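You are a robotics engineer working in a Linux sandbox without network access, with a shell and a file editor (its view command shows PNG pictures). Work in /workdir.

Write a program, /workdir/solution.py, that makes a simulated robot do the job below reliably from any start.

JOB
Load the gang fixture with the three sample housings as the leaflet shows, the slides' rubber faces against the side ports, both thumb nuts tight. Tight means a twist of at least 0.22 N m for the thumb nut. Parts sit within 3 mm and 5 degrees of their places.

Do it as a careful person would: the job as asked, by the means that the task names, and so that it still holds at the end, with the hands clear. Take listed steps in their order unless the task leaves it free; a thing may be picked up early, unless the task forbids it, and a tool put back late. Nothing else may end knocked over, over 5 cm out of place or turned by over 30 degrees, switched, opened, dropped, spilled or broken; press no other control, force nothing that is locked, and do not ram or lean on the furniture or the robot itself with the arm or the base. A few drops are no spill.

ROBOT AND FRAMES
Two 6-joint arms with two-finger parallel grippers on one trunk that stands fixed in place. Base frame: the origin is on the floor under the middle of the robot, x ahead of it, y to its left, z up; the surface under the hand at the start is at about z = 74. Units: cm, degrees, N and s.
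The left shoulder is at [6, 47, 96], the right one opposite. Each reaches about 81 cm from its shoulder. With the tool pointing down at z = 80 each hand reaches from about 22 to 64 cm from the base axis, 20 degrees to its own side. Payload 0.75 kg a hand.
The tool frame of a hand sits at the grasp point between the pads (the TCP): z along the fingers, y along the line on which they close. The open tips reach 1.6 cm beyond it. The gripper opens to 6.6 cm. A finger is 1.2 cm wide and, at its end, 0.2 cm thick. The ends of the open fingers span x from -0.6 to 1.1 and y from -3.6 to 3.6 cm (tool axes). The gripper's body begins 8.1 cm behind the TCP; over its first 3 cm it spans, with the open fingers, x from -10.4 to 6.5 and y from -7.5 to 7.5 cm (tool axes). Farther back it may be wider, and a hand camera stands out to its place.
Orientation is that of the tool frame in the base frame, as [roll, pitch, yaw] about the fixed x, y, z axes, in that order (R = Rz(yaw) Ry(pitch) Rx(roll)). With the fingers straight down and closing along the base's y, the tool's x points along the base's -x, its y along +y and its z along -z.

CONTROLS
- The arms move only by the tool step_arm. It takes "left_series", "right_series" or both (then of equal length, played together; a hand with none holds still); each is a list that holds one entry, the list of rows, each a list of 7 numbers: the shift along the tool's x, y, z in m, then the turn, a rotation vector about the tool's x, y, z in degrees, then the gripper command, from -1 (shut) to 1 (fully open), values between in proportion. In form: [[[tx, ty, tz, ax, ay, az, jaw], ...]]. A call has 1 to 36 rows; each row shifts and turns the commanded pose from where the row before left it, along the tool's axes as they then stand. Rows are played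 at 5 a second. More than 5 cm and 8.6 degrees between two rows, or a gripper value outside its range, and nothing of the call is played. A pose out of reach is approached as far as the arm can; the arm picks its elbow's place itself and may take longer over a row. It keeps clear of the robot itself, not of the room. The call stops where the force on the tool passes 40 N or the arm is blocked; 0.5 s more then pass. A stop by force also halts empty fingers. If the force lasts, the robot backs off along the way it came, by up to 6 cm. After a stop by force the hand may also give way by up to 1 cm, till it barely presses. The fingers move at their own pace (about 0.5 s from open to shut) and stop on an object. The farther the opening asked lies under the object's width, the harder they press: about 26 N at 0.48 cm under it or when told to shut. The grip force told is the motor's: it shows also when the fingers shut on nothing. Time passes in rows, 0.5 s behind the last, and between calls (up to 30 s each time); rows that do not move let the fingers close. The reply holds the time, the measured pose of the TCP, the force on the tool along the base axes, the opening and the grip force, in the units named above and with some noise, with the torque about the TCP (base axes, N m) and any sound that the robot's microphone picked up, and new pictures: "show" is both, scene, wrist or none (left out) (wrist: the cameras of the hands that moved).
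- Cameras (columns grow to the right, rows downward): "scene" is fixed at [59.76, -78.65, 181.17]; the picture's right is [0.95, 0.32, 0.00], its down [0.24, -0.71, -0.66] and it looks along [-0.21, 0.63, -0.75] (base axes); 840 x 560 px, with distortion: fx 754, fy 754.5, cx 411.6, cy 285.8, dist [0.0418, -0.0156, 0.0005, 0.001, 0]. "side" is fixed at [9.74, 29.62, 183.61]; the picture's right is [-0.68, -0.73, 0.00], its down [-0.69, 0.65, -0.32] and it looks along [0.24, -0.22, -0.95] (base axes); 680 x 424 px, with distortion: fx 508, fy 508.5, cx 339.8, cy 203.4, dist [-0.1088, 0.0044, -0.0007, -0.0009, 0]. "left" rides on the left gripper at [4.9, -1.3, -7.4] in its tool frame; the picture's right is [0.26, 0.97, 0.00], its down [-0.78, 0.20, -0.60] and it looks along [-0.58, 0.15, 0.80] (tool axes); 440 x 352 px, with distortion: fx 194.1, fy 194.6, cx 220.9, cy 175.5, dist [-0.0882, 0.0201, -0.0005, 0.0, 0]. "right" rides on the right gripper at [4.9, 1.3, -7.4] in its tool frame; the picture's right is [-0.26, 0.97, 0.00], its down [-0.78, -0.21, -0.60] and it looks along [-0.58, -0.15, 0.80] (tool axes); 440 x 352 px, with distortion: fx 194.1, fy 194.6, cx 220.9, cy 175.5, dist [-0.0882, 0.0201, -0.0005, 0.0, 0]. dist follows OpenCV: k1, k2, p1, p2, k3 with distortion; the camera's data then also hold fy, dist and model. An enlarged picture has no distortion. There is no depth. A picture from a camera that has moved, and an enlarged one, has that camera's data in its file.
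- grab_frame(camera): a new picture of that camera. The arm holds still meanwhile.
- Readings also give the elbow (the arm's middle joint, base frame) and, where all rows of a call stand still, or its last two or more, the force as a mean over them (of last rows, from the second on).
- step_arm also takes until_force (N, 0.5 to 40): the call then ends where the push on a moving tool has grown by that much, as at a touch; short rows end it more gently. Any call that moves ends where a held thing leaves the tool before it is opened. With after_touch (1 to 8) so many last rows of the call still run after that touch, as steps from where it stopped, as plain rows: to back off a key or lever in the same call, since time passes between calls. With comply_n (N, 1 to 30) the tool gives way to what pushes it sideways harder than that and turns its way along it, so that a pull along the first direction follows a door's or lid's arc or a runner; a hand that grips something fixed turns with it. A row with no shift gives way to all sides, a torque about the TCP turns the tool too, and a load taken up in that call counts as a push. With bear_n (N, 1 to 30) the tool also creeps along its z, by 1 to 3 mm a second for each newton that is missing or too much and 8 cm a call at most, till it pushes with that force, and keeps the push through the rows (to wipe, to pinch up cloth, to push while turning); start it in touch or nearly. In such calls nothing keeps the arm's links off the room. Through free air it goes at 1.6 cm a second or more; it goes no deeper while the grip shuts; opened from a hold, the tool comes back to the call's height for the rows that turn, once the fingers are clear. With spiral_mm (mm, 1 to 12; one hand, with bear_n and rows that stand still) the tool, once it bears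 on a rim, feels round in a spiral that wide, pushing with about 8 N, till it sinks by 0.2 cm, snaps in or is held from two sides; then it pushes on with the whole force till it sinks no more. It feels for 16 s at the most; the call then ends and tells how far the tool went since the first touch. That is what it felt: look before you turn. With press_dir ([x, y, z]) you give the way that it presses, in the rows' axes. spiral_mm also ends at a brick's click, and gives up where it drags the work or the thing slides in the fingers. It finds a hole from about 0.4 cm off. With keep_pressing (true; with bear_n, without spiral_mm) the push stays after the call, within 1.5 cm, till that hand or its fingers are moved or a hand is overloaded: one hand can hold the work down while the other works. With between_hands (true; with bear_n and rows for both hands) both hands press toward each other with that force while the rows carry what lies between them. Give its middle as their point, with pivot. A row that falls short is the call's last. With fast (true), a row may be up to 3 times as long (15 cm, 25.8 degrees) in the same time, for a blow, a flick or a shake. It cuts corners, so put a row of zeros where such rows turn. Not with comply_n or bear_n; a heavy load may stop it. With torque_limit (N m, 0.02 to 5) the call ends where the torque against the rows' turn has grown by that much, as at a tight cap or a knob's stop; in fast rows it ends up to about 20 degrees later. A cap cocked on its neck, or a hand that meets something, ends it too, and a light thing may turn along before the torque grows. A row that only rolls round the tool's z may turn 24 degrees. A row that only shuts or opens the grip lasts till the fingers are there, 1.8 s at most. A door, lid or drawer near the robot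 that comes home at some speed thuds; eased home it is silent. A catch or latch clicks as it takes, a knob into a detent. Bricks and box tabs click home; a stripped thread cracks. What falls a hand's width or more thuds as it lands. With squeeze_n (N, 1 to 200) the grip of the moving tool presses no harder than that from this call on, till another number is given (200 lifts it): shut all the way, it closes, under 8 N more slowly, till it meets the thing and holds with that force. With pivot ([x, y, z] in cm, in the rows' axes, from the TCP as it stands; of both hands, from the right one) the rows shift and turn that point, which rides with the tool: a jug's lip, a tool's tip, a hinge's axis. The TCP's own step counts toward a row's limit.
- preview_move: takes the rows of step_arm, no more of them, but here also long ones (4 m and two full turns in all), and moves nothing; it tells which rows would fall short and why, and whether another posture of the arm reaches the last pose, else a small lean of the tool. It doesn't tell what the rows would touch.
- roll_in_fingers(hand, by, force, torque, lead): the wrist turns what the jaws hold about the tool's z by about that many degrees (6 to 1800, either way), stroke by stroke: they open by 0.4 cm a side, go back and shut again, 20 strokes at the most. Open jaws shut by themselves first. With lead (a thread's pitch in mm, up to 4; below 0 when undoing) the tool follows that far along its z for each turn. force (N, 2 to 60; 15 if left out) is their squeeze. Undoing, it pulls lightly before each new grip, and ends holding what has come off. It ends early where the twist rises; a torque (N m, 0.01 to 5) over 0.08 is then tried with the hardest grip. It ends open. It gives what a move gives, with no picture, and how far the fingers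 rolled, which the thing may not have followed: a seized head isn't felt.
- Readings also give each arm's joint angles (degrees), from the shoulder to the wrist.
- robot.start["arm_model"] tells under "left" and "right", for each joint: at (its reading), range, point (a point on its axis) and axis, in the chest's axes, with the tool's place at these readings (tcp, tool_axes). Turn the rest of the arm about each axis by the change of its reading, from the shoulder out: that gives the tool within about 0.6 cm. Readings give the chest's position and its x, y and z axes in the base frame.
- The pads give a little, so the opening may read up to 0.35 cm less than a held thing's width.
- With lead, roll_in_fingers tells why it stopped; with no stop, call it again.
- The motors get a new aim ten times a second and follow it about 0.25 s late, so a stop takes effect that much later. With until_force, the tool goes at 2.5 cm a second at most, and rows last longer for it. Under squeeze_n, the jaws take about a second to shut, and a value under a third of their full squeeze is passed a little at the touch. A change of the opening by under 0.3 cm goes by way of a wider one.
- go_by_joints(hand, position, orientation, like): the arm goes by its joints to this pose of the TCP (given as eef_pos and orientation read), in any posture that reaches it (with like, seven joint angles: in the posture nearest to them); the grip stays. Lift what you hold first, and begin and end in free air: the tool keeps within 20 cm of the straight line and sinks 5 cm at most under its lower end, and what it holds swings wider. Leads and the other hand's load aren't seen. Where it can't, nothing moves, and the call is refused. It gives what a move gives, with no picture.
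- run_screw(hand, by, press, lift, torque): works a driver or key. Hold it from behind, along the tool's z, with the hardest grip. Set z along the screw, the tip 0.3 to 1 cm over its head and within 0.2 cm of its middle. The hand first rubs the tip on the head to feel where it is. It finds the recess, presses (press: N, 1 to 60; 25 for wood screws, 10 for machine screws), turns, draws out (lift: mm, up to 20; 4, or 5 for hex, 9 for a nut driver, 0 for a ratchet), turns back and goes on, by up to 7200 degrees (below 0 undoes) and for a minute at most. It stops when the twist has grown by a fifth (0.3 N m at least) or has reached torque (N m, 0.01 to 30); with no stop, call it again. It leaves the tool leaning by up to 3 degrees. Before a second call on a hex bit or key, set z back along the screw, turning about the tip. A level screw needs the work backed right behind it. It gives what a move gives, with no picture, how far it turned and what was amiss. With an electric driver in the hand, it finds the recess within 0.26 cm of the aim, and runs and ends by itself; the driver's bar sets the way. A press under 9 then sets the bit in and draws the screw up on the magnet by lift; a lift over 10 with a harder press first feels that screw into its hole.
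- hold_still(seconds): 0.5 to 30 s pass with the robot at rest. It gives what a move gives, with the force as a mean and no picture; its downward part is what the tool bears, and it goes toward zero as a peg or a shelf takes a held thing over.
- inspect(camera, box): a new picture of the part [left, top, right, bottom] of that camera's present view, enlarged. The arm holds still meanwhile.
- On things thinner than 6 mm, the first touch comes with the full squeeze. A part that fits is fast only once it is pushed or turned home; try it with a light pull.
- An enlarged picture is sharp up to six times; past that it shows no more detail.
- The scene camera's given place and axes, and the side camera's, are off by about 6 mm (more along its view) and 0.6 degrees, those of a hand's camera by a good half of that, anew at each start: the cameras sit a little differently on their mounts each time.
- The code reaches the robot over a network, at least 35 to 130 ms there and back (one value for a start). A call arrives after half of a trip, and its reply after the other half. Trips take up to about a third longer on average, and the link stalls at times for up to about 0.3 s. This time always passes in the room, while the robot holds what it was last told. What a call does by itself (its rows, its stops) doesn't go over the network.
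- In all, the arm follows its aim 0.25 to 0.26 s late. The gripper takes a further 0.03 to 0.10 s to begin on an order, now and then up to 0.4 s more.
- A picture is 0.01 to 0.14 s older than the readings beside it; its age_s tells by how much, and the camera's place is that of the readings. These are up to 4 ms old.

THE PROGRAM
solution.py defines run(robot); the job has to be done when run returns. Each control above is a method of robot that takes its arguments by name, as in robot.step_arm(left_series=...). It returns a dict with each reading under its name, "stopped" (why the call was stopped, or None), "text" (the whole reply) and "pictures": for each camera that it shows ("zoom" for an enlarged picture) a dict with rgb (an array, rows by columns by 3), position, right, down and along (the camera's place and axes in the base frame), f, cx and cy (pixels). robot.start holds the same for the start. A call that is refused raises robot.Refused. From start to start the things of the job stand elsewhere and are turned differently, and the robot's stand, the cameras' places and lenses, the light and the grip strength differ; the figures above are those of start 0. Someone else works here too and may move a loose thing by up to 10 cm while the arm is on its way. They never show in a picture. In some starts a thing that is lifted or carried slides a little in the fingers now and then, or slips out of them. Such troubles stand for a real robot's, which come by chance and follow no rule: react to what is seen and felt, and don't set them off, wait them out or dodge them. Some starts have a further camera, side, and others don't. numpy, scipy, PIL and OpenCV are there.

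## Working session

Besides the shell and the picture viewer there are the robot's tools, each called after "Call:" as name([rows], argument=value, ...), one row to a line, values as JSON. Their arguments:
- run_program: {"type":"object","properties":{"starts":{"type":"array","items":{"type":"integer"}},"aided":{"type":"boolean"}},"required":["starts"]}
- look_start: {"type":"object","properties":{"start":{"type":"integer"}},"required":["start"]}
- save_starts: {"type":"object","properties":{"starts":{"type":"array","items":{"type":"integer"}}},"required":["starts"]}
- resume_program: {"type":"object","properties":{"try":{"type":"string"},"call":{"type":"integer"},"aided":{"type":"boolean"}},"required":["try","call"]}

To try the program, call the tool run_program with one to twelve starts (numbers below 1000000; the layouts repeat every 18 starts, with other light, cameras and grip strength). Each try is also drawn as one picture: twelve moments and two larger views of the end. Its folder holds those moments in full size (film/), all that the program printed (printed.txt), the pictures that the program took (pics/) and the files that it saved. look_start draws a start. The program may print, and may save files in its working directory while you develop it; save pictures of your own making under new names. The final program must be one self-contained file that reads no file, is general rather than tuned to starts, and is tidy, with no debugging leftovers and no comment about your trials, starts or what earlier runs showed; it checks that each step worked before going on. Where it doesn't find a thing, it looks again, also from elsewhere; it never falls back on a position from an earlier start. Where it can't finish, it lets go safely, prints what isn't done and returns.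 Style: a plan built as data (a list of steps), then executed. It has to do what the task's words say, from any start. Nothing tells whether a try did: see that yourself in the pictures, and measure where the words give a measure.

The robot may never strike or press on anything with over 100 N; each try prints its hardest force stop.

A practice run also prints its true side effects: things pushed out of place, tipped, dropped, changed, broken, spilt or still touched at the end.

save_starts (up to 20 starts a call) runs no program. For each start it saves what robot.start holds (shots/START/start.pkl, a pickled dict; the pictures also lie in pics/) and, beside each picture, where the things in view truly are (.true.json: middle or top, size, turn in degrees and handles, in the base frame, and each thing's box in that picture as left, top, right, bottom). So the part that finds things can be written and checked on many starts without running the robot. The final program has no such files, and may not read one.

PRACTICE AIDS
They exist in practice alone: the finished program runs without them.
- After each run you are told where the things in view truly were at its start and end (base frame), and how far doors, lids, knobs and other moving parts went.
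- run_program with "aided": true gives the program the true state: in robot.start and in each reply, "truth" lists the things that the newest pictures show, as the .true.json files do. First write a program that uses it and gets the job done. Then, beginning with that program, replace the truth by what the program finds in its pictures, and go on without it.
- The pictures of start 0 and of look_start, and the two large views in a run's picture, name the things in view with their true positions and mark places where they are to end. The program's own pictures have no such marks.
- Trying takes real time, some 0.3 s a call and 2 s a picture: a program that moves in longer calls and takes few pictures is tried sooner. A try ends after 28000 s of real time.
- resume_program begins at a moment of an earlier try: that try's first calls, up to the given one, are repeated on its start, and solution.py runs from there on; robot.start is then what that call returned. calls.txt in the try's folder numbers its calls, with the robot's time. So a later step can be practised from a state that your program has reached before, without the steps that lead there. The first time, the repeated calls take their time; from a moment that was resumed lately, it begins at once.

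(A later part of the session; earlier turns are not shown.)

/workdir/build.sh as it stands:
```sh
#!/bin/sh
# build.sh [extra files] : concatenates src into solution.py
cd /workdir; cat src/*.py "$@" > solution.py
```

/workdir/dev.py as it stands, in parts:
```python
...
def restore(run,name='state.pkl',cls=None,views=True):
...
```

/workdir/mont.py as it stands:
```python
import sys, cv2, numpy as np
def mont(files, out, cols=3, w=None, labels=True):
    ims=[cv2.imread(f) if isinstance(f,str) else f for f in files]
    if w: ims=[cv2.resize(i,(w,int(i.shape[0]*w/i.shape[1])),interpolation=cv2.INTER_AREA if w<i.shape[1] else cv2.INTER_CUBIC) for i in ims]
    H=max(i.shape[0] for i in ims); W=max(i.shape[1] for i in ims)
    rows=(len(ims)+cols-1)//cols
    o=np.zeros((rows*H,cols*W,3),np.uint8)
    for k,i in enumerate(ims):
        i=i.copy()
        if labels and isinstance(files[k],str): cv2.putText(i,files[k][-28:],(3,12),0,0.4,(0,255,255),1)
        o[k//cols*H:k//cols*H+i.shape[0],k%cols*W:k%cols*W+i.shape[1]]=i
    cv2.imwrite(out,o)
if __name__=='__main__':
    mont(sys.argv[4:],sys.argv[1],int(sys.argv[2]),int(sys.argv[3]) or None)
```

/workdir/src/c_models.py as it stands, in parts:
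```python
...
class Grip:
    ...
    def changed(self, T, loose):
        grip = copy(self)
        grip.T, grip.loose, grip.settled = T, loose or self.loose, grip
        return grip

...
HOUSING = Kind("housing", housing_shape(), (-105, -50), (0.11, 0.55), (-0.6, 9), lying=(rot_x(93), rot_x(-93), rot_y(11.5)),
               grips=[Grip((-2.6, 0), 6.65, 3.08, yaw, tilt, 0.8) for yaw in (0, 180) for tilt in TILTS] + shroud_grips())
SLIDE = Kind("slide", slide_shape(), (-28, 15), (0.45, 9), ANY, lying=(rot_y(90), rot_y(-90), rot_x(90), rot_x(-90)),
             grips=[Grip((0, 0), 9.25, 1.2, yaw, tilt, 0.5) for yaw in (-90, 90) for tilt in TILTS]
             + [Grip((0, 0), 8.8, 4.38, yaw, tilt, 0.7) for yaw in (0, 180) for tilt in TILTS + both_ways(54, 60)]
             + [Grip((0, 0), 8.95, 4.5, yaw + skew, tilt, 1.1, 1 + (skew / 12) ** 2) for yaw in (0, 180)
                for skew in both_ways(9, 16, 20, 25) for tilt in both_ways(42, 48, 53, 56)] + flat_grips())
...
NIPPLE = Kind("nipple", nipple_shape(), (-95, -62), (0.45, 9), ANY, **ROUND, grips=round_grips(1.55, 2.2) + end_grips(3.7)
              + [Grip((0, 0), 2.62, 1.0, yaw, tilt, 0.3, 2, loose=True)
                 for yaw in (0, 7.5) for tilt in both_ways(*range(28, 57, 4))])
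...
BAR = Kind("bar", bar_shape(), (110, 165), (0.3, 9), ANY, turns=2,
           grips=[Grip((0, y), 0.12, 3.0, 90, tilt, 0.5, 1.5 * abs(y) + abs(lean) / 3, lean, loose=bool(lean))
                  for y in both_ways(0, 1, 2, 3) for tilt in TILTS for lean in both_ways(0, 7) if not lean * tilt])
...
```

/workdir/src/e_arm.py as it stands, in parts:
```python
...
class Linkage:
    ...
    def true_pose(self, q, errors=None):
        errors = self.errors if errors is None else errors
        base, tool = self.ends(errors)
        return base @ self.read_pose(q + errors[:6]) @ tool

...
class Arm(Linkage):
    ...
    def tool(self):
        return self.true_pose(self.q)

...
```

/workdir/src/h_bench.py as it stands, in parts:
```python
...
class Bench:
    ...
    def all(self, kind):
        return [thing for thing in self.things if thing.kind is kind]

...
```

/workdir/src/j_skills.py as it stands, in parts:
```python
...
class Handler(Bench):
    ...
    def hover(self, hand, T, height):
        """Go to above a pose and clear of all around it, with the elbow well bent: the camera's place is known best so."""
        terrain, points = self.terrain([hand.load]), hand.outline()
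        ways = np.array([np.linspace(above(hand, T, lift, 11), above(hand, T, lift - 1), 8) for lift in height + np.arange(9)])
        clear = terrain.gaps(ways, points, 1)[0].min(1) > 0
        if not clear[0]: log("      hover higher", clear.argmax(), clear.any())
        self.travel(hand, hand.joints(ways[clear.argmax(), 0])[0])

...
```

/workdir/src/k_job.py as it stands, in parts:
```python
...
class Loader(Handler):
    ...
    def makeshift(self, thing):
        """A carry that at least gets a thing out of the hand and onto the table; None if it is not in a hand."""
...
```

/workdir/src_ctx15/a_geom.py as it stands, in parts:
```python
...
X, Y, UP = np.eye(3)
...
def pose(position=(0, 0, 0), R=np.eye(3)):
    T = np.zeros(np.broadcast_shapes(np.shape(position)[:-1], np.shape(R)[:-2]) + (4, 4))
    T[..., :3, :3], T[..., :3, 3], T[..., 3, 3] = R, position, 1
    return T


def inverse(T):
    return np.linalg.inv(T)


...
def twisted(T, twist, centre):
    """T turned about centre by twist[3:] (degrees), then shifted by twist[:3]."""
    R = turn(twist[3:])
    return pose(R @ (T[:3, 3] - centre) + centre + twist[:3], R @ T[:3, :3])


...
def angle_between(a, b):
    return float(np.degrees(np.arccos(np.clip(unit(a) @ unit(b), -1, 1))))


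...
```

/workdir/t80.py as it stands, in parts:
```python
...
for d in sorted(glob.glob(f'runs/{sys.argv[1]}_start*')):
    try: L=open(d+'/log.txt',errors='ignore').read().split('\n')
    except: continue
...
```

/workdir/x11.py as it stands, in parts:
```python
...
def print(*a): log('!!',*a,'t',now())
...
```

```bash
cd /workdir && cat > t85.py <<'E'
from dev import *
b=restore('045_start93','step9.pkl',Loader,views=False); b.surveyed=True
for kind,tilts in ((SLIDE,(20,64,80)),(HOUSING,(60,)),(BAR,(30,)),(NIPPLE,(50,))):
  for tilt in tilts:
    h=b.hands[1]; th=b.all(kind)[0]; g=kind.grips[0]
    T=g.T@twisted(pose(),np.r_[0,0,0,0,tilt,0],g.pad)
    th.grip=g.changed(T,True); th.held=inverse(T); h.load=th; h.width=g.width; h.opening=0; h.q=h.rest.copy(); th.seat=None
    T0=th.T; th.T=h.tool@th.held
    t0=time.time(); c=b.makeshift(th)
    print(kind.name,tilt,c and (c.target[:3,3],round(angle_between(c.target[:3,2],UP)),c.cost,(c.target@T)[:3,2:].T.ravel()),round(time.time()-t0,1))
    if c:
        b.travel=lambda hand,q: print('   hover',q,hand.true_pose(q)[:3,3])
        b.hover(h,c.target@inverse(th.held),3.5)
    th.held=None; h.load=None; th.T=T0
E
python3 t85.py
```

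```text
slide 20 (array([-16.  ,  -7.  ,   0.19]), 5, np.float64(5.715487128988086), array([  0.86,  -0.23,  -0.45, -16.25,  -6.93,  10.39])) 0.1
   hover [ 68.65  42.17  83.24 -69.57  70.43 -61.5 ] [-16.25  -6.93  13.89]
slide 64 (array([ -4.88, -37.13,   2.19]), 90, np.float64(0.5815604767098899), array([ -0.36,  -0.1 ,  -0.93, -13.86, -39.53,   3.12])) 0.1
   hover [12.73 34.32 93.57  0.46 74.19 -3.75] [-13.86 -39.53   6.62]
slide 80 (array([ -4.88, -37.13,   2.19]), 90, np.float64(1.8375998014858415), array([ -0.59,  -0.16,  -0.79, -13.64, -39.48,   2.89])) 0.1
   hover [12.94 45.63 78.26  0.09 94.19 -3.49] [-13.64 -39.48   6.39]
housing 60 (array([ -6.89, -38.23,   7.2 ]), 103, np.float64(4.020441436043927), array([ -0.25,   0.77,  -0.59, -13.65, -37.2 ,   4.61])) 0.3
   hover [ -6.39  37.28 101.76  50.44  77.34 -56.94] [-13.65 -37.2    8.11]
bar 30 (array([ -5.5 , -38.5 ,   9.75]), 35, np.float64(4.280723811580664), array([  0.45,  -0.26,  -0.86,  -3.67, -39.55,   9.53])) 0.2
   hover [  19.29   21.58  104.57  -37.55   39.39 -105.2 ] [ -3.67 -39.55  13.03]
nipple 50 (array([-15.81, -14.69,   1.1 ]), 90, np.float64(3.0458697725274373), array([  0.45,  -0.45,  -0.77, -14.82, -15.68,   2.23])) 0.1
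   hover [ 56.43  44.71  82.49 -41.76  68.69 121.42] [-14.82 -15.68   5.73]
```

```bash
cd /workdir && python3 final.py && ./build.sh xlog.py x11.py && cp -r src src_ctx16a
```

```text
unused __str__ 668
2366 lines
```

Call:
run_program(starts=[84,89,93,94,95,90,87,91,58,23,22,41], aided=true)

```text
start 84: the program ran to its end; ended at 1081 s after 669 calls; force stops 0; side effects: none; picture: runs/047_start84/film.png
truly, at the start (base frame, cm): sample housing middle [50.0, 30.0, 79.2], turned -178.0 degrees; blanking slide middle [37.2, -19.8, 79.9], turned -83.0 degrees; sealing sleeve middle [54.2, -17.4, 74.9], turned 50.0 degrees; test nipple middle [28.6, -34.4, 75.8], turned 22.0 degrees; sample housing middle [51.5, 39.2, 79.2], turned 178.0 degrees; blanking slide middle [42.0, -19.3, 79.9], turned -83.0 degrees; sealing sleeve middle [62.8, -21.9, 74.9], turned -89.0 degrees; test nipple middle [27.6, -28.3, 75.8], turned -143.0 degrees; sample housing middle [46.7, 49.3, 79.2], turned -6.0 degrees; blanking slide middle [46.7, -18.7, 79.9], turned -83.0 degrees; sealing sleeve middle [30.2, -13.1, 74.9], turned -151.0 degrees; test nipple middle [33.9, -34.4, 75.8], turned 116.0 degrees; clamp bar middle [24.4, 14.6, 74.6], turned -73.0 degrees; thumb nut middle [37.2, 33.7, 74.9], turned 116.0 degrees; thumb nut middle [27.2, 37.0, 74.9], turned -108.0 degrees; slide holder middle [42.0, -19.2, 75.5], turned -83.0 degrees
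truly, at the end (base frame, cm): sample housing middle [40.5, 6.1, 81.4], turned 180.0 degrees; blanking slide middle [48.6, -3.0, 81.5], turned -90.0 degrees; sealing sleeve middle [41.1, 6.1, 84.3], turned 50.0 degrees; test nipple middle [41.1, -2.9, 85.8], turned 37.0 degrees; sample housing middle [40.6, -2.9, 81.4], turned 180.0 degrees; blanking slide middle [48.6, 15.0, 81.5], turned -90.0 degrees; sealing sleeve middle [41.1, -2.9, 84.3], turned -106.0 degrees; test nipple middle [41.0, 15.1, 85.8], turned 66.0 degrees; sample housing middle [40.6, 15.1, 81.4], turned -180.0 degrees; blanking slide middle [48.6, 6.0, 81.5], turned -90.0 degrees; sealing sleeve middle [41.1, 15.1, 84.2], turned -60.0 degrees; test nipple middle [41.1, 6.1, 85.8], turned -65.0 degrees; clamp bar middle [40.9, 6.0, 87.1], turned -90.0 degrees; thumb nut middle [41.0, -9.5, 88.7], turned -97.0 degrees; thumb nut middle [41.0, 21.5, 88.6], turned -3.0 degrees; bush pack middle [40.5, -46.0, 75.0], turned -84.0 degrees
truly, parts that move: brown mailer left inner wall turns from 90 (shut) to 0 (open) degrees: 0 at the start, 0 to 0 on the way, 0 at the end
DONE

start 89: the program ran to its end; ended at 1340 s after 833 calls; force stops 0; side effects: none; picture: runs/047_start89/film.png
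truly, at the start (base frame, cm): sample housing middle [44.2, 31.0, 79.2], turned -175.0 degrees; blanking slide middle [39.7, -19.6, 79.9], turned -81.0 degrees; sealing sleeve middle [35.0, -33.1, 74.9], turned -160.0 degrees; test nipple middle [29.3, -20.8, 75.9], turned -58.0 degrees; sample housing middle [48.3, 38.8, 79.2], turned 177.0 degrees; blanking slide middle [44.5, -18.9, 79.9], turned -81.0 degrees; sealing sleeve middle [60.9, -20.7, 74.9], turned 102.0 degrees; test nipple middle [52.2, -9.4, 75.8], turned 62.0 degrees; sample housing middle [55.1, 49.1, 79.2], turned 155.0 degrees; blanking slide middle [49.2, -18.2, 79.9], turned -81.0 degrees; sealing sleeve middle [61.2, -26.5, 74.9], turned 84.0 degrees; test nipple middle [32.1, -19.8, 75.1], turned 105.0 degrees; clamp bar middle [23.4, 7.4, 74.6], turned -80.0 degrees; thumb nut middle [28.1, 32.4, 74.9], turned 77.0 degrees; thumb nut middle [31.3, 40.5, 74.9], turned 0.0 degrees; slide holder middle [44.5, -18.9, 75.5], turned -81.0 degrees
truly, at the end (base frame, cm): sample housing middle [40.5, 6.0, 81.4], turned 180.0 degrees; blanking slide middle [48.6, -3.0, 81.5], turned -90.0 degrees; sealing sleeve middle [41.1, 15.1, 84.2], turned 53.0 degrees; test nipple middle [41.1, 15.1, 85.8], turned -179.0 degrees; sample housing middle [40.5, -3.1, 81.4], turned -180.0 degrees; blanking slide middle [48.6, 15.0, 81.5], turned -90.0 degrees; sealing sleeve middle [41.0, -3.0, 84.3], turned 74.0 degrees; test nipple middle [41.0, -3.0, 85.8], turned 34.0 degrees; sample housing middle [40.6, 15.1, 81.4], turned -180.0 degrees; blanking slide middle [48.6, 6.0, 81.5], turned -90.0 degrees; sealing sleeve middle [41.0, 5.9, 84.3], turned 85.0 degrees; test nipple middle [41.1, 5.9,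 85.8], turned -56.0 degrees; clamp bar middle [40.9, 6.0, 87.1], turned -90.0 degrees; thumb nut middle [41.0, -9.5, 88.7], turned -150.0 degrees; thumb nut middle [41.0, 21.5, 88.6], turned 107.0 degrees; bush pack middle [40.5, -46.0, 75.0], turned -84.0 degrees
DONE

start 93: the program ran to its end; ended at 1370 s after 863 calls; force stops 0; side effects: none; picture: runs/047_start93/film.png
truly, at the start (base frame, cm): sample housing middle [61.3, 22.7, 79.2], turned 154.0 degrees; blanking slide middle [43.0, -24.3, 79.9], turned -81.0 degrees; sealing sleeve middle [36.0, -8.1, 74.9], turned 8.0 degrees; test nipple middle [65.1, -22.9, 75.8], turned -76.0 degrees; sample housing middle [55.5, 35.1, 79.2], turned 180.0 degrees; blanking slide middle [47.7, -23.6, 79.9], turned -81.0 degrees; sealing sleeve middle [37.2, 6.1, 74.9], turned 137.0 degrees; test nipple middle [52.0, -42.9, 75.8], turned 164.0 degrees; sample housing middle [63.5, 44.2, 79.2], turned -175.0 degrees; blanking slide middle [52.5, -22.9, 79.9], turned -81.0 degrees; sealing sleeve middle [36.3, -29.2, 74.9], turned 163.0 degrees; test nipple middle [67.4, -38.0, 75.8], turned 66.0 degrees; clamp bar middle [43.0, 1.0, 74.6], turned -90.0 degrees; thumb nut middle [37.9, 23.2, 74.9], turned 5.0 degrees; thumb nut middle [42.6, 41.1, 74.9], turned -105.0 degrees; brown mailer left front ear middle [39.2, -72.1, 74.1], turned to -0.0 degrees (shut 90.0, open 0.0)
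truly, at the end (base frame, cm): sample housing middle [55.6, 1.0, 81.4], turned -180.0 degrees; blanking slide middle [63.6, -8.0, 81.5], turned -90.0 degrees; sealing sleeve middle [56.1, 1.1, 84.3], turned 60.0 degrees; test nipple middle [56.1, -7.9, 85.8], turned 169.0 degrees; sample housing middle [55.6, -7.9, 81.4], turned 180.0 degrees; blanking slide middle [63.6, 10.0, 81.5], turned -90.0 degrees; sealing sleeve middle [56.0, 9.9, 84.2], turned -175.0 degrees; test nipple middle [56.0, 9.9, 85.8], turned -149.0 degrees; sample housing middle [55.5, 9.9, 81.4], turned 180.0 degrees; blanking slide middle [63.6, 1.0, 81.5], turned -90.0 degrees; sealing sleeve middle [56.1, -7.9, 84.3], turned -49.0 degrees; test nipple middle [56.1, 1.1, 85.8], turned 125.0 degrees; clamp bar middle [55.9, 1.0, 87.2], turned -90.0 degrees; thumb nut middle [56.0, -14.5, 88.7], turned 46.0 degrees; thumb nut middle [56.0, 16.5, 88.6], turned 23.0 degrees; brown mailer left inner wall middle [47.8, -63.8, 74.1], turned to 0.0 degrees (shut 90.0, open 0.0)
truly, parts that move: brown mailer left front ear turns from 90 (shut) to 0 (open) degrees: -0 at the start, -0 to -0 on the way, -0 at the end; brown mailer left inner wall turns from 90 (shut) to 0 (open) degrees: 0 at the start, 0 to 0 on the way, 0 at the end
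DONE

start 94: the program ran to its end; ended at 1224 s after 694 calls; force stops 0; side effects: none; picture: runs/047_start94/film.png
truly, at the start (base frame, cm): sample housing middle [50.1, 30.3, 79.2], turned 172.0 degrees; blanking slide middle [38.9, -18.4, 79.9], turned -83.0 degrees; sealing sleeve middle [60.7, -30.3, 74.9], turned 43.0 degrees; test nipple middle [50.5, -25.8, 76.6], turned 45.0 degrees; sample housing middle [49.4, 38.8, 79.2], turned 177.0 degrees; blanking slide middle [43.6, -17.8, 79.9], turned -83.0 degrees; sealing sleeve middle [59.1, -14.6, 74.9], turned -105.0 degrees; test nipple middle [35.8, -24.7, 75.8], turned -82.0 degrees; sample housing middle [40.7, 49.2, 79.2], turned -163.0 degrees; blanking slide middle [48.4, -17.2, 79.9], turned -83.0 degrees; sealing sleeve middle [27.7, 2.6, 74.9], turned 7.0 degrees; test nipple middle [34.4, -29.2, 75.8], turned 1.0 degrees; clamp bar middle [32.6, 9.3, 74.6], turned 90.0 degrees; thumb nut middle [29.3, 31.6, 74.9], turned -124.0 degrees; thumb nut middle [28.1, 42.1, 74.9], turned -7.0 degrees; slide holder middle [43.7, -17.8, 75.5], turned -83.0 degrees
truly, at the end (base frame, cm): sample housing middle [45.5, -2.9, 81.4], turned -180.0 degrees; blanking slide middle [53.6, 6.0, 81.5], turned -90.0 degrees; sealing sleeve middle [45.9, -2.9, 84.3], turned 30.0 degrees; test nipple middle [46.0, 14.9, 85.8], turned -15.0 degrees; sample housing middle [45.6, 6.1, 81.4], turned 180.0 degrees; blanking slide middle [53.6, 15.0, 81.5], turned -90.0 degrees; sealing sleeve middle [46.0, 6.1, 84.3], turned -105.0 degrees; test nipple middle [45.9, -2.9, 85.8], turned -126.0 degrees; sample housing middle [45.5, 15.0, 81.4], turned -180.0 degrees; blanking slide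 middle [53.6, -3.0, 81.5], turned -89.0 degrees; sealing sleeve middle [46.0, 15.0, 84.2], turned 68.0 degrees; test nipple middle [46.0, 6.1, 85.8], turned -74.0 degrees; clamp bar middle [45.9, 6.0, 87.2], turned 90.0 degrees; thumb nut middle [46.0, -9.5, 88.7], turned -177.0 degrees; thumb nut middle [46.0, 21.5, 88.6], turned 92.0 degrees; brown mailer left inner wall middle [37.8, -58.8, 74.1], turned to 0.0 degrees (shut 90.0, open 0.0)
truly, parts that move: brown mailer left inner wall turns from 90 (shut) to 0 (open) degrees: 0 at the start, 0 to 0 on the way, 0 at the end
DONE

start 95: the program ran to its end; ended at 1731 s after 1071 calls; force stops 0; side effects: none; picture: runs/047_start95/film.png
truly, at the start (base frame, cm): sample housing middle [54.5, 30.7, 79.2], turned 174.0 degrees; blanking slide middle [51.1, -18.6, 79.9], turned -85.0 degrees; sealing sleeve middle [54.0, -38.7, 74.9], turned 85.0 degrees; test nipple middle [43.6, -29.1, 75.8], turned 99.0 degrees; sample housing middle [58.2, 39.6, 79.2], turned 173.0 degrees; blanking slide middle [55.9, -18.2, 79.9], turned -85.0 degrees; sealing sleeve middle [40.2, -20.5, 74.9], turned -146.0 degrees; test nipple middle [34.8, -16.6, 75.8], turned -20.0 degrees; sample housing middle [47.8, 50.1, 79.2], turned -162.0 degrees; blanking slide middle [60.7, -17.9, 79.9], turned -85.0 degrees; sealing sleeve middle [34.1, -34.9, 74.9], turned -90.0 degrees; test nipple middle [63.9, -1.9, 75.8], turned -106.0 degrees; clamp bar middle [33.3, 7.3, 74.6], turned -82.0 degrees; thumb nut middle [37.5, 28.2, 74.9], turned -5.0 degrees; thumb nut middle [36.0, 38.2, 74.9], turned 147.0 degrees; slide holder middle [56.0, -18.2, 75.5], turned -85.0 degrees
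truly, at the end (base frame, cm): sample housing middle [50.5, -2.9, 81.4], turned 180.0 degrees; blanking slide middle [58.6, 15.0, 81.5], turned -90.0 degrees; sealing sleeve middle [51.0, 6.1, 84.3], turned -166.0 degrees; test nipple middle [51.1, 6.1, 85.8], turned -142.0 degrees; sample housing middle [50.5, 6.0, 81.4], turned 180.0 degrees; blanking slide middle [58.6, -3.0, 81.5], turned -90.0 degrees; sealing sleeve middle [51.0, 14.9, 84.2], turned -74.0 degrees; test nipple middle [50.9, 14.9, 85.8], turned 38.0 degrees; sample housing middle [50.5, 14.9, 81.4], turned -180.0 degrees; blanking slide middle [58.6, 6.0, 81.5], turned -91.0 degrees; sealing sleeve middle [51.0, -2.9, 84.3], turned 74.0 degrees; test nipple middle [51.0, -2.9, 85.8], turned 86.0 degrees; clamp bar middle [50.9, 6.1, 87.2], turned -90.0 degrees; thumb nut middle [51.0, -9.5, 88.7], turned -87.0 degrees; thumb nut middle [51.0, 21.5, 88.6], turned -151.0 degrees; brown mailer left inner wall middle [42.8, -58.8, 74.1], turned to 0.0 degrees (shut 90.0, open 0.0)
truly, parts that move: brown mailer left inner wall turns from 90 (shut) to 0 (open) degrees: 0 at the start, 0 to 0 on the way, 0 at the end
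DONE

start 90: the program ran to its end; ended at 1069 s after 642 calls; force stops 0; side effects: none; picture: runs/047_start90/film.png
truly, at the start (base frame, cm): sample housing middle [49.6, 31.9, 79.2], turned 170.0 degrees; blanking slide middle [35.0, -14.3, 79.9], turned -89.0 degrees; sealing sleeve middle [27.8, -2.7, 74.9], turned -15.0 degrees; test nipple middle [34.6, -29.0, 75.8], turned -110.0 degrees; sample housing middle [48.3, 44.1, 79.2], turned -173.0 degrees; blanking slide middle [39.8, -14.2, 79.9], turned -89.0 degrees; sealing sleeve middle [28.8, -10.3, 74.9], turned -6.0 degrees; test nipple middle [64.6, -12.3, 75.8], turned 161.0 degrees; sample housing middle [45.9, 54.2, 79.2], turned 1.0 degrees; blanking slide middle [44.6, -14.2, 79.9], turned -89.0 degrees; sealing sleeve middle [52.1, -15.1, 74.9], turned 171.0 degrees; test nipple middle [35.5, -21.6, 75.8], turned 15.0 degrees; clamp bar middle [33.5, 10.1, 74.6], turned -92.0 degrees; thumb nut middle [33.9, 34.8, 74.9], turned -1.0 degrees; thumb nut middle [33.9, 45.8, 74.9], turned 168.0 degrees; slide holder middle [39.9, -14.2, 75.5], turned -89.0 degrees
truly, at the end (base frame, cm): sample housing middle [45.5, 19.9, 81.4], turned -180.0 degrees; blanking slide middle [53.7, 11.0, 81.5], turned -90.0 degrees; sealing sleeve middle [46.0, 19.9, 84.2], turned 46.0 degrees; test nipple middle [45.9, 1.8, 85.8], turned -170.0 degrees; sample housing middle [45.4, 1.9, 81.4], turned -180.0 degrees; blanking slide middle [53.6, 20.0, 81.5], turned -89.0 degrees; sealing sleeve middle [46.0, 10.9, 84.3], turned 35.0 degrees; test nipple middle [46.0, 10.9, 85.8], turned -174.0 degrees; sample housing middle [45.5, 11.0, 81.4], turned 180.0 degrees; blanking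 slide middle [53.6, 2.0, 81.5], turned -90.0 degrees; sealing sleeve middle [45.9, 1.9, 84.3], turned -172.0 degrees; test nipple middle [46.1, 19.9, 85.8], turned 75.0 degrees; clamp bar middle [45.9, 11.0, 87.2], turned -90.0 degrees; thumb nut middle [46.0, -4.5, 88.7], turned 116.0 degrees; thumb nut middle [46.0, 26.5, 88.6], turned -117.0 degrees; brown mailer left wall top middle [37.8, -57.3, 74.1], turned to 0.0 degrees (shut 90.0, open 0.0)
truly, parts that move: brown mailer left wall top turns from 90 (shut) to 0 (open) degrees: 0 at the start, 0 to 0 on the way, 0 at the end
DONE

start 87: the program ran to its end; ended at 1097 s after 679 calls; force stops 0; side effects: none; picture: runs/047_start87/film.png
truly, at the start (base frame, cm): sample housing middle [48.1, 34.3, 79.2], turned 176.0 degrees; blanking slide middle [42.9, -13.2, 79.9], turned -86.0 degrees; sealing sleeve middle [64.8, -10.5, 74.9], turned -145.0 degrees; test nipple middle [36.7, -16.6, 75.8], turned -97.0 degrees; sample housing middle [49.6, 43.2, 79.2], turned -172.0 degrees; blanking slide middle [47.7, -12.8, 79.9], turned -86.0 degrees; sealing sleeve middle [43.4, -33.5, 74.9], turned -6.0 degrees; test nipple middle [31.4, 0.2, 75.8], turned -60.0 degrees; sample housing middle [38.5, 52.6, 79.2], turned 171.0 degrees; blanking slide middle [52.5, -12.5, 79.9], turned -86.0 degrees; sealing sleeve middle [29.0, -12.9, 74.9], turned 15.0 degrees; test nipple middle [60.1, -5.5, 75.8], turned 104.0 degrees; clamp bar middle [34.8, 21.6, 74.6], turned -87.0 degrees; thumb nut middle [27.9, 34.9, 74.9], turned 123.0 degrees; thumb nut middle [30.4, 43.4, 74.9], turned -113.0 degrees; slide holder middle [47.7, -12.8, 75.5], turned -86.0 degrees
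truly, at the end (base frame, cm): sample housing middle [45.4, 2.1, 81.4], turned -180.0 degrees; blanking slide middle [53.6, 11.0, 81.5], turned -90.0 degrees; sealing sleeve middle [45.9, 2.1, 84.3], turned -160.0 degrees; test nipple middle [45.9, 2.1, 85.8], turned -156.0 degrees; sample housing middle [45.5, 11.1, 81.4], turned 180.0 degrees; blanking slide middle [53.6, 20.0, 81.5], turned -90.0 degrees; sealing sleeve middle [46.0, 11.1, 84.3], turned -123.0 degrees; test nipple middle [46.1, 19.9, 85.8], turned 15.0 degrees; sample housing middle [45.6, 19.9, 81.4], turned 180.0 degrees; blanking slide middle [53.6, 2.0, 81.5], turned -90.0 degrees; sealing sleeve middle [46.1, 19.9, 84.2], turned 90.0 degrees; test nipple middle [46.0, 11.1, 85.8], turned 118.0 degrees; clamp bar middle [45.9, 11.0, 87.2], turned -90.0 degrees; thumb nut middle [46.0, -4.5, 88.7], turned -106.0 degrees; thumb nut middle [46.0, 26.5, 88.6], turned -39.0 degrees; brown mailer left wall top middle [37.8, -57.3, 74.1], turned to 0.0 degrees (shut 90.0, open 0.0)
truly, parts that move: brown mailer left wall top turns from 90 (shut) to 0 (open) degrees: 0 at the start, 0 to 0 on the way, 0 at the end
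DONE

start 91: the program ran to its end; ended at 1425 s after 883 calls; force stops 0; side effects: none; picture: runs/047_start91/film.png
truly, at the start (base frame, cm): sample housing middle [67.3, 25.6, 79.2], turned -16.0 degrees; blanking slide middle [50.9, -24.2, 79.9], turned -95.0 degrees; sealing sleeve middle [52.3, -43.2, 74.9], turned 135.0 degrees; test nipple middle [36.7, -5.9, 75.8], turned -167.0 degrees; sample housing middle [60.9, 36.8, 79.2], turned -13.0 degrees; blanking slide middle [55.7, -24.6, 79.9], turned -95.0 degrees; sealing sleeve middle [68.7, -41.8, 74.9], turned 145.0 degrees; test nipple middle [44.9, -36.7, 75.8], turned 54.0 degrees; sample housing middle [57.0, 46.8, 79.2], turned 174.0 degrees; blanking slide middle [60.5, -25.0, 79.9], turned -95.0 degrees; sealing sleeve middle [37.2, -20.3, 74.9], turned -130.0 degrees; test nipple middle [60.8, -19.0, 75.1], turned 9.0 degrees; clamp bar middle [42.0, 0.4, 74.6], turned -88.0 degrees; thumb nut middle [41.3, 28.0, 74.9], turned -116.0 degrees; thumb nut middle [46.1, 35.9, 74.9], turned -27.0 degrees; slide holder middle [55.7, -24.6, 75.5], turned -95.0 degrees
truly, at the end (base frame, cm): sample housing middle [55.5, 10.0, 81.4], turned 180.0 degrees; blanking slide middle [63.6, 1.0, 81.5], turned -90.0 degrees; sealing sleeve middle [55.9, 10.0, 84.2], turned -150.0 degrees; test nipple middle [55.9, 10.0, 85.8], turned -122.0 degrees; sample housing middle [55.6, -7.9, 81.4], turned 180.0 degrees; blanking slide middle [63.6, 10.0, 81.5], turned -90.0 degrees; sealing sleeve middle [56.0, 1.1, 84.3], turned 144.0 degrees; test nipple middle [56.0, 1.1, 85.8], turned -21.0 degrees; sample housing middle [55.5, 1.1, 81.4], turned 180.0 degrees; blanking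 slide middle [63.6, -8.0, 81.5], turned -90.0 degrees; sealing sleeve middle [56.1, -7.9, 84.3], turned 120.0 degrees; test nipple middle [56.1, -7.9, 85.8], turned 122.0 degrees; clamp bar middle [55.9, 1.0, 87.2], turned -90.0 degrees; thumb nut middle [56.0, 16.5, 88.6], turned 67.0 degrees; thumb nut middle [56.0, -14.5, 88.7], turned -44.0 degrees; brown mailer left inner wall middle [47.8, -63.8, 74.1], turned to 0.0 degrees (shut 90.0, open 0.0)
truly, parts that move: brown mailer left inner wall turns from 90 (shut) to 0 (open) degrees: 0 at the start, 0 to 0 on the way, 0 at the end
DONE

start 58: the program ran to its end; ended at 1566 s after 962 calls; force stops 0; side effects: none; picture: runs/047_start58/film.png
truly, at the start (base frame, cm): sample housing middle [50.1, 30.3, 79.2], turned 172.0 degrees; blanking slide middle [38.9, -18.4, 79.9], turned -83.0 degrees; sealing sleeve middle [60.7, -30.3, 74.9], turned 43.0 degrees; test nipple middle [50.5, -25.8, 76.6], turned 45.0 degrees; sample housing middle [49.4, 38.8, 79.2], turned 177.0 degrees; blanking slide middle [43.6, -17.8, 79.9], turned -83.0 degrees; sealing sleeve middle [59.1, -14.6, 74.9], turned -105.0 degrees; test nipple middle [35.8, -24.7, 75.8], turned -82.0 degrees; sample housing middle [40.7, 49.2, 79.2], turned -163.0 degrees; blanking slide middle [48.4, -17.2, 79.9], turned -83.0 degrees; sealing sleeve middle [27.7, 2.6, 74.9], turned 7.0 degrees; test nipple middle [34.4, -29.2, 75.8], turned 1.0 degrees; clamp bar middle [32.6, 9.3, 74.6], turned 90.0 degrees; thumb nut middle [29.3, 31.6, 74.9], turned -124.0 degrees; thumb nut middle [28.1, 42.1, 74.9], turned -7.0 degrees; slide holder middle [43.7, -17.8, 75.5], turned -83.0 degrees
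truly, at the end (base frame, cm): sample housing middle [45.6, -2.9, 81.4], turned -180.0 degrees; blanking slide middle [53.6, 6.0, 81.5], turned -90.0 degrees; sealing sleeve middle [46.1, -2.9, 84.3], turned 30.0 degrees; test nipple middle [46.1, 15.1, 85.8], turned -16.0 degrees; sample housing middle [45.5, 6.1, 81.4], turned 180.0 degrees; blanking slide middle [53.6, 15.0, 81.5], turned -90.0 degrees; sealing sleeve middle [46.0, 6.1, 84.3], turned -105.0 degrees; test nipple middle [46.1, -2.9, 85.8], turned -127.0 degrees; sample housing middle [45.5, 15.1, 81.4], turned 180.0 degrees; blanking slide middle [53.6, -3.0, 81.5], turned -90.0 degrees; sealing sleeve middle [46.1, 15.1, 84.2], turned 67.0 degrees; test nipple middle [46.1, 6.1, 85.8], turned -75.0 degrees; clamp bar middle [45.9, 6.0, 87.1], turned 90.0 degrees; thumb nut middle [46.0, -9.5, 88.7], turned -178.0 degrees; thumb nut middle [46.0, 21.5, 88.6], turned 104.0 degrees; brown mailer left inner wall middle [37.8, -58.8, 74.1], turned to 0.0 degrees (shut 90.0, open 0.0)
truly, parts that move: brown mailer left inner wall turns from 90 (shut) to 0 (open) degrees: 0 at the start, 0 to 0 on the way, 0 at the end
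DONE

start 23: the program ran to its end; ended at 412 s after 188 calls; force stops 6, the hardest at 40 N; side effects: fx slide is still touched; picture: runs/047_start23/film.png
truly, at the start (base frame, cm): sample housing middle [54.5, 30.7, 79.2], turned 174.0 degrees; blanking slide middle [51.1, -18.6, 79.9], turned -85.0 degrees; sealing sleeve middle [54.0, -38.7, 74.9], turned 85.0 degrees; test nipple middle [43.6, -29.1, 75.8], turned 99.0 degrees; sample housing middle [58.2, 39.6, 79.2], turned 173.0 degrees; blanking slide middle [55.9, -18.2, 79.9], turned -85.0 degrees; sealing sleeve middle [40.2, -20.5, 74.9], turned -146.0 degrees; test nipple middle [34.8, -16.6, 75.8], turned -20.0 degrees; sample housing middle [47.8, 50.1, 79.2], turned -162.0 degrees; blanking slide middle [60.7, -17.9, 79.9], turned -85.0 degrees; sealing sleeve middle [34.1, -34.9, 74.9], turned -90.0 degrees; test nipple middle [63.9, -1.9, 75.8], turned -106.0 degrees; clamp bar middle [33.3, 7.3, 74.6], turned -82.0 degrees; thumb nut middle [37.5, 28.2, 74.9], turned -5.0 degrees; thumb nut middle [36.0, 38.2, 74.9], turned 147.0 degrees; slide holder middle [56.0, -18.2, 75.5], turned -85.0 degrees
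truly, at the end (base frame, cm): sample housing middle [54.5, 30.7, 79.2], turned 174.0 degrees; blanking slide middle [39.0, 18.4, 79.3], turned -136.0 degrees; sealing sleeve middle [54.0, -38.7, 74.9], turned 85.0 degrees; test nipple middle [43.6, -29.1, 75.8], turned 99.0 degrees; sample housing middle [58.2, 39.6, 79.2], turned 173.0 degrees; blanking slide middle [39.7, -5.4, 75.9], turned -143.0 degrees; sealing sleeve middle [40.2, -20.5, 74.9], turned -146.0 degrees; test nipple middle [34.8, -16.6, 75.8], turned -20.0 degrees; sample housing middle [47.8, 50.1, 79.2], turned -162.0 degrees; blanking slide middle [60.0, -4.9, 87.5], turned -13.0 degrees; sealing sleeve middle [34.1, -34.9, 74.9], turned -90.0 degrees; test nipple middle [63.8, -4.5, 75.1], turned 174.0 degrees; clamp bar middle [33.3, 7.3, 74.6], turned -82.0 degrees; thumb nut middle [37.5, 28.2, 74.9], turned -5.0 degrees; thumb nut middle [36.0, 38.2, 74.9], turned 147.0 degrees; slide holder middle [56.0, -18.2, 75.5], turned -86.0 degrees
truly, parts that move: brown mailer left inner wall turns from 90 (shut) to 0 (open) degrees: 0 at the start, 0 to 0 on the way, 0 at the end
FAILED step 4 sleeve nipple

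start 22: the program ran to its end; ended at 1296 s after 807 calls; force stops 0; side effects: none; picture: runs/047_start22/film.png
truly, at the start (base frame, cm): sample housing middle [50.0, 30.3, 79.2], turned 172.0 degrees; blanking slide middle [38.9, -18.4, 79.9], turned -83.0 degrees; sealing sleeve middle [60.7, -30.3, 74.9], turned 43.0 degrees; test nipple middle [50.5, -25.8, 76.6], turned 45.0 degrees; sample housing middle [49.4, 38.8, 79.2], turned 177.0 degrees; blanking slide middle [43.6, -17.8, 79.9], turned -83.0 degrees; sealing sleeve middle [59.1, -14.6, 74.9], turned -105.0 degrees; test nipple middle [35.8, -24.7, 75.8], turned -82.0 degrees; sample housing middle [40.7, 49.2, 79.2], turned -163.0 degrees; blanking slide middle [48.4, -17.2, 79.9], turned -83.0 degrees; sealing sleeve middle [27.7, 2.6, 74.9], turned 7.0 degrees; test nipple middle [34.4, -29.2, 75.8], turned 1.0 degrees; clamp bar middle [32.6, 9.3, 74.6], turned 90.0 degrees; thumb nut middle [29.3, 31.6, 74.9], turned -124.0 degrees; thumb nut middle [28.1, 42.1, 74.9], turned -7.0 degrees; slide holder middle [43.7, -17.8, 75.5], turned -83.0 degrees
truly, at the end (base frame, cm): sample housing middle [45.5, -2.9, 81.4], turned -180.0 degrees; blanking slide middle [53.6, 6.1, 81.5], turned -90.0 degrees; sealing sleeve middle [46.0, -2.8, 84.3], turned 29.0 degrees; test nipple middle [46.1, 15.1, 85.8], turned -16.0 degrees; sample housing middle [45.4, 6.1, 81.4], turned -180.0 degrees; blanking slide middle [53.6, 15.0, 81.5], turned -90.0 degrees; sealing sleeve middle [46.0, 6.1, 84.3], turned -104.0 degrees; test nipple middle [46.0, -2.9, 85.8], turned -126.0 degrees; sample housing middle [45.5, 15.1, 81.4], turned 180.0 degrees; blanking slide middle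 [53.6, -3.0, 81.5], turned -90.0 degrees; sealing sleeve middle [46.1, 15.1, 84.2], turned 67.0 degrees; test nipple middle [46.0, 6.0, 85.8], turned -75.0 degrees; clamp bar middle [45.9, 6.0, 87.1], turned 90.0 degrees; thumb nut middle [46.0, -9.5, 88.7], turned 179.0 degrees; thumb nut middle [46.0, 21.5, 88.6], turned 99.0 degrees; brown mailer left inner wall middle [37.8, -58.8, 74.1], turned to 0.0 degrees (shut 90.0, open 0.0)
truly, parts that move: brown mailer left inner wall turns from 90 (shut) to 0 (open) degrees: 0 at the start, 0 to 0 on the way, 0 at the end
DONE

start 41: the program ran to its end; ended at 1267 s after 745 calls; force stops 0; side effects: none; picture: runs/047_start41/film.png
truly, at the start (base frame, cm): sample housing middle [54.5, 30.7, 79.2], turned 174.0 degrees; blanking slide middle [51.1, -18.6, 79.9], turned -85.0 degrees; sealing sleeve middle [54.0, -38.7, 74.9], turned 85.0 degrees; test nipple middle [43.6, -29.1, 75.8], turned 99.0 degrees; sample housing middle [58.2, 39.6, 79.2], turned 173.0 degrees; blanking slide middle [55.9, -18.2, 79.9], turned -85.0 degrees; sealing sleeve middle [40.2, -20.5, 74.9], turned -146.0 degrees; test nipple middle [34.8, -16.6, 75.8], turned -20.0 degrees; sample housing middle [47.8, 50.1, 79.2], turned -162.0 degrees; blanking slide middle [60.7, -17.9, 79.9], turned -85.0 degrees; sealing sleeve middle [34.1, -34.9, 74.9], turned -90.0 degrees; test nipple middle [63.9, -1.9, 75.8], turned -106.0 degrees; clamp bar middle [33.3, 7.3, 74.6], turned -82.0 degrees; thumb nut middle [37.5, 28.2, 74.9], turned -5.0 degrees; thumb nut middle [36.0, 38.2, 74.9], turned 147.0 degrees; slide holder middle [56.0, -18.2, 75.5], turned -85.0 degrees
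truly, at the end (base frame, cm): sample housing middle [50.6, -2.9, 81.4], turned 180.0 degrees; blanking slide middle [58.6, 15.0, 81.5], turned -90.0 degrees; sealing sleeve middle [51.0, 6.0, 84.3], turned -169.0 degrees; test nipple middle [51.0, 5.9, 85.8], turned 1.0 degrees; sample housing middle [50.5, 6.0, 81.4], turned -179.0 degrees; blanking slide middle [58.6, 6.0, 81.5], turned -90.0 degrees; sealing sleeve middle [51.1, 15.0, 84.2], turned -72.0 degrees; test nipple middle [51.1, 15.0, 85.8], turned 40.0 degrees; sample housing middle [50.6, 15.0, 81.4], turned 180.0 degrees; blanking slide middle [58.6, -3.0, 81.5], turned -90.0 degrees; sealing sleeve middle [51.1, -3.0, 84.3], turned 60.0 degrees; test nipple middle [51.1, -3.0, 85.8], turned -35.0 degrees; clamp bar middle [50.9, 6.1, 87.1], turned -90.0 degrees; thumb nut middle [51.0, -9.5, 88.7], turned -69.0 degrees; thumb nut middle [51.0, 21.5, 88.6], turned -130.0 degrees; brown mailer left inner wall middle [42.8, -58.8, 74.1], turned to 0.0 degrees (shut 90.0, open 0.0)
truly, parts that move: brown mailer left inner wall turns from 90 (shut) to 0 (open) degrees: 0 at the start, 0 to 0 on the way, 0 at the end
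DONE
```

```bash
cd /workdir; grep -H "^!!\|hover higher\|astray\|descent" runs/047_start*/log.txt | sed 's#runs/047_start##; s#/log.txt##' | cut -c1-170 | grep -v "takes 0.3" | awk '/descent/{d[$1]=d[$1]" "$NF; next}{print} END{for(k in d) print k,"descent",d[k]}'
```

```text
22:!! load: the slide has slid in the fingers t 401.2
23:      hover higher 2 True
23:!! fetch: the right hand has met something t 202.7
23:!! fetch: the slide has slid in the fingers t 210.6
23:!! fetch: the slide is not seen in the fingers t 283.8
23:!! fetch: a slide is not where it was t 312.0
23:!! fetch: the right arm was stopped: stopped in row 4 (right hand): the force on the tool passed its limit at 40 N (the readings are from after the stop); the commande
23:!! fetch: the right arm was stopped: stopped in row 2 (right hand): the force on the tool passed its limit at 40 N (the readings are from after the stop); the commande
23:      astray [ 32.1   66.43  13.27  32.31  47.11 -36.9 ] [ 32.04  66.03  16.94  34.31  44.51 -39.6 ] [-0.08  1.72 -5.31 -1.09  1.75  1.5 ] t: 393.9
23:!! fetch: the right arm has not got to where it was sent t 393.9
23:!! fetch: the right arm was stopped: stopped in row 2 (right hand): the force on the tool passed its limit at 40 N (the readings are from after the stop); the commande
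23:!! fetch: the right arm was stopped: stopped in row 5 (right hand): the force on the tool passed its limit at 40 N (the readings are from after the stop); the commande
23:!! fetch: the right arm was stopped: stopped in row 2 (right hand): the force on the tool passed its limit at 40 N (the readings are from after the stop); the commande
23:!! fetch: the right arm was stopped: stopped in row 2 (right hand): the force on the tool passed its limit at 40 N (the readings are from after the stop); the commande
41:      hover higher 2 True
41:!! load: a nipple is not where it was t 584.4
41:!! load: a nipple is not where it was t 603.8
58:!! load: the slide has slid in the fingers t 546.7
58:!! load: the right slide does not go in t 779.4
87:!! load: the left arm was stopped: stopped in row 7 (left hand): the held thing left the tool; the commanded pose is now the measured one t 104.9
87:!! a housing has left the fingers t 106.0
87:!! load: the left hand has met something t 444.2
89:!! load: a nipple was missed t 564.6
91:!! load: a housing is not where it was t 69.0
93:!! load: the slide has slid in the fingers t 333.5
93:!! load: a nipple is not where it was t 638.6
93:!! load: the left nut binds t 1038.4
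95:      hover higher 2 True
95:!! fetch: the right hand has met something t 38.9
95:!! fetch: the slide has slid in the fingers t 46.4
95:      hover higher 2 True
95:!! load: the slide has slid in the fingers t 692.3
95:!! load: the slide has slid in the fingers t 732.6
95:      hover higher 1 True
84: descent  0.72 0.75 0.73 0.71
90: descent  0.91 0.82 0.9 0.85
91: descent  0.87 0.61 0.89 None
58: descent  0.81 0.85 0.76 0.94
87: descent  0.85 0.81 0.8 0.8
41: descent  0.89 0.9 0.93 0.8
93: descent  0.85 0.79 0.85 0.77
94: descent  0.78 0.84 0.89 0.83
89: descent  0.9 0.81 0.86 0.81
95: descent  0.83 None 0.85 None
22: descent  0.86 0.84 0.87 0.8
```

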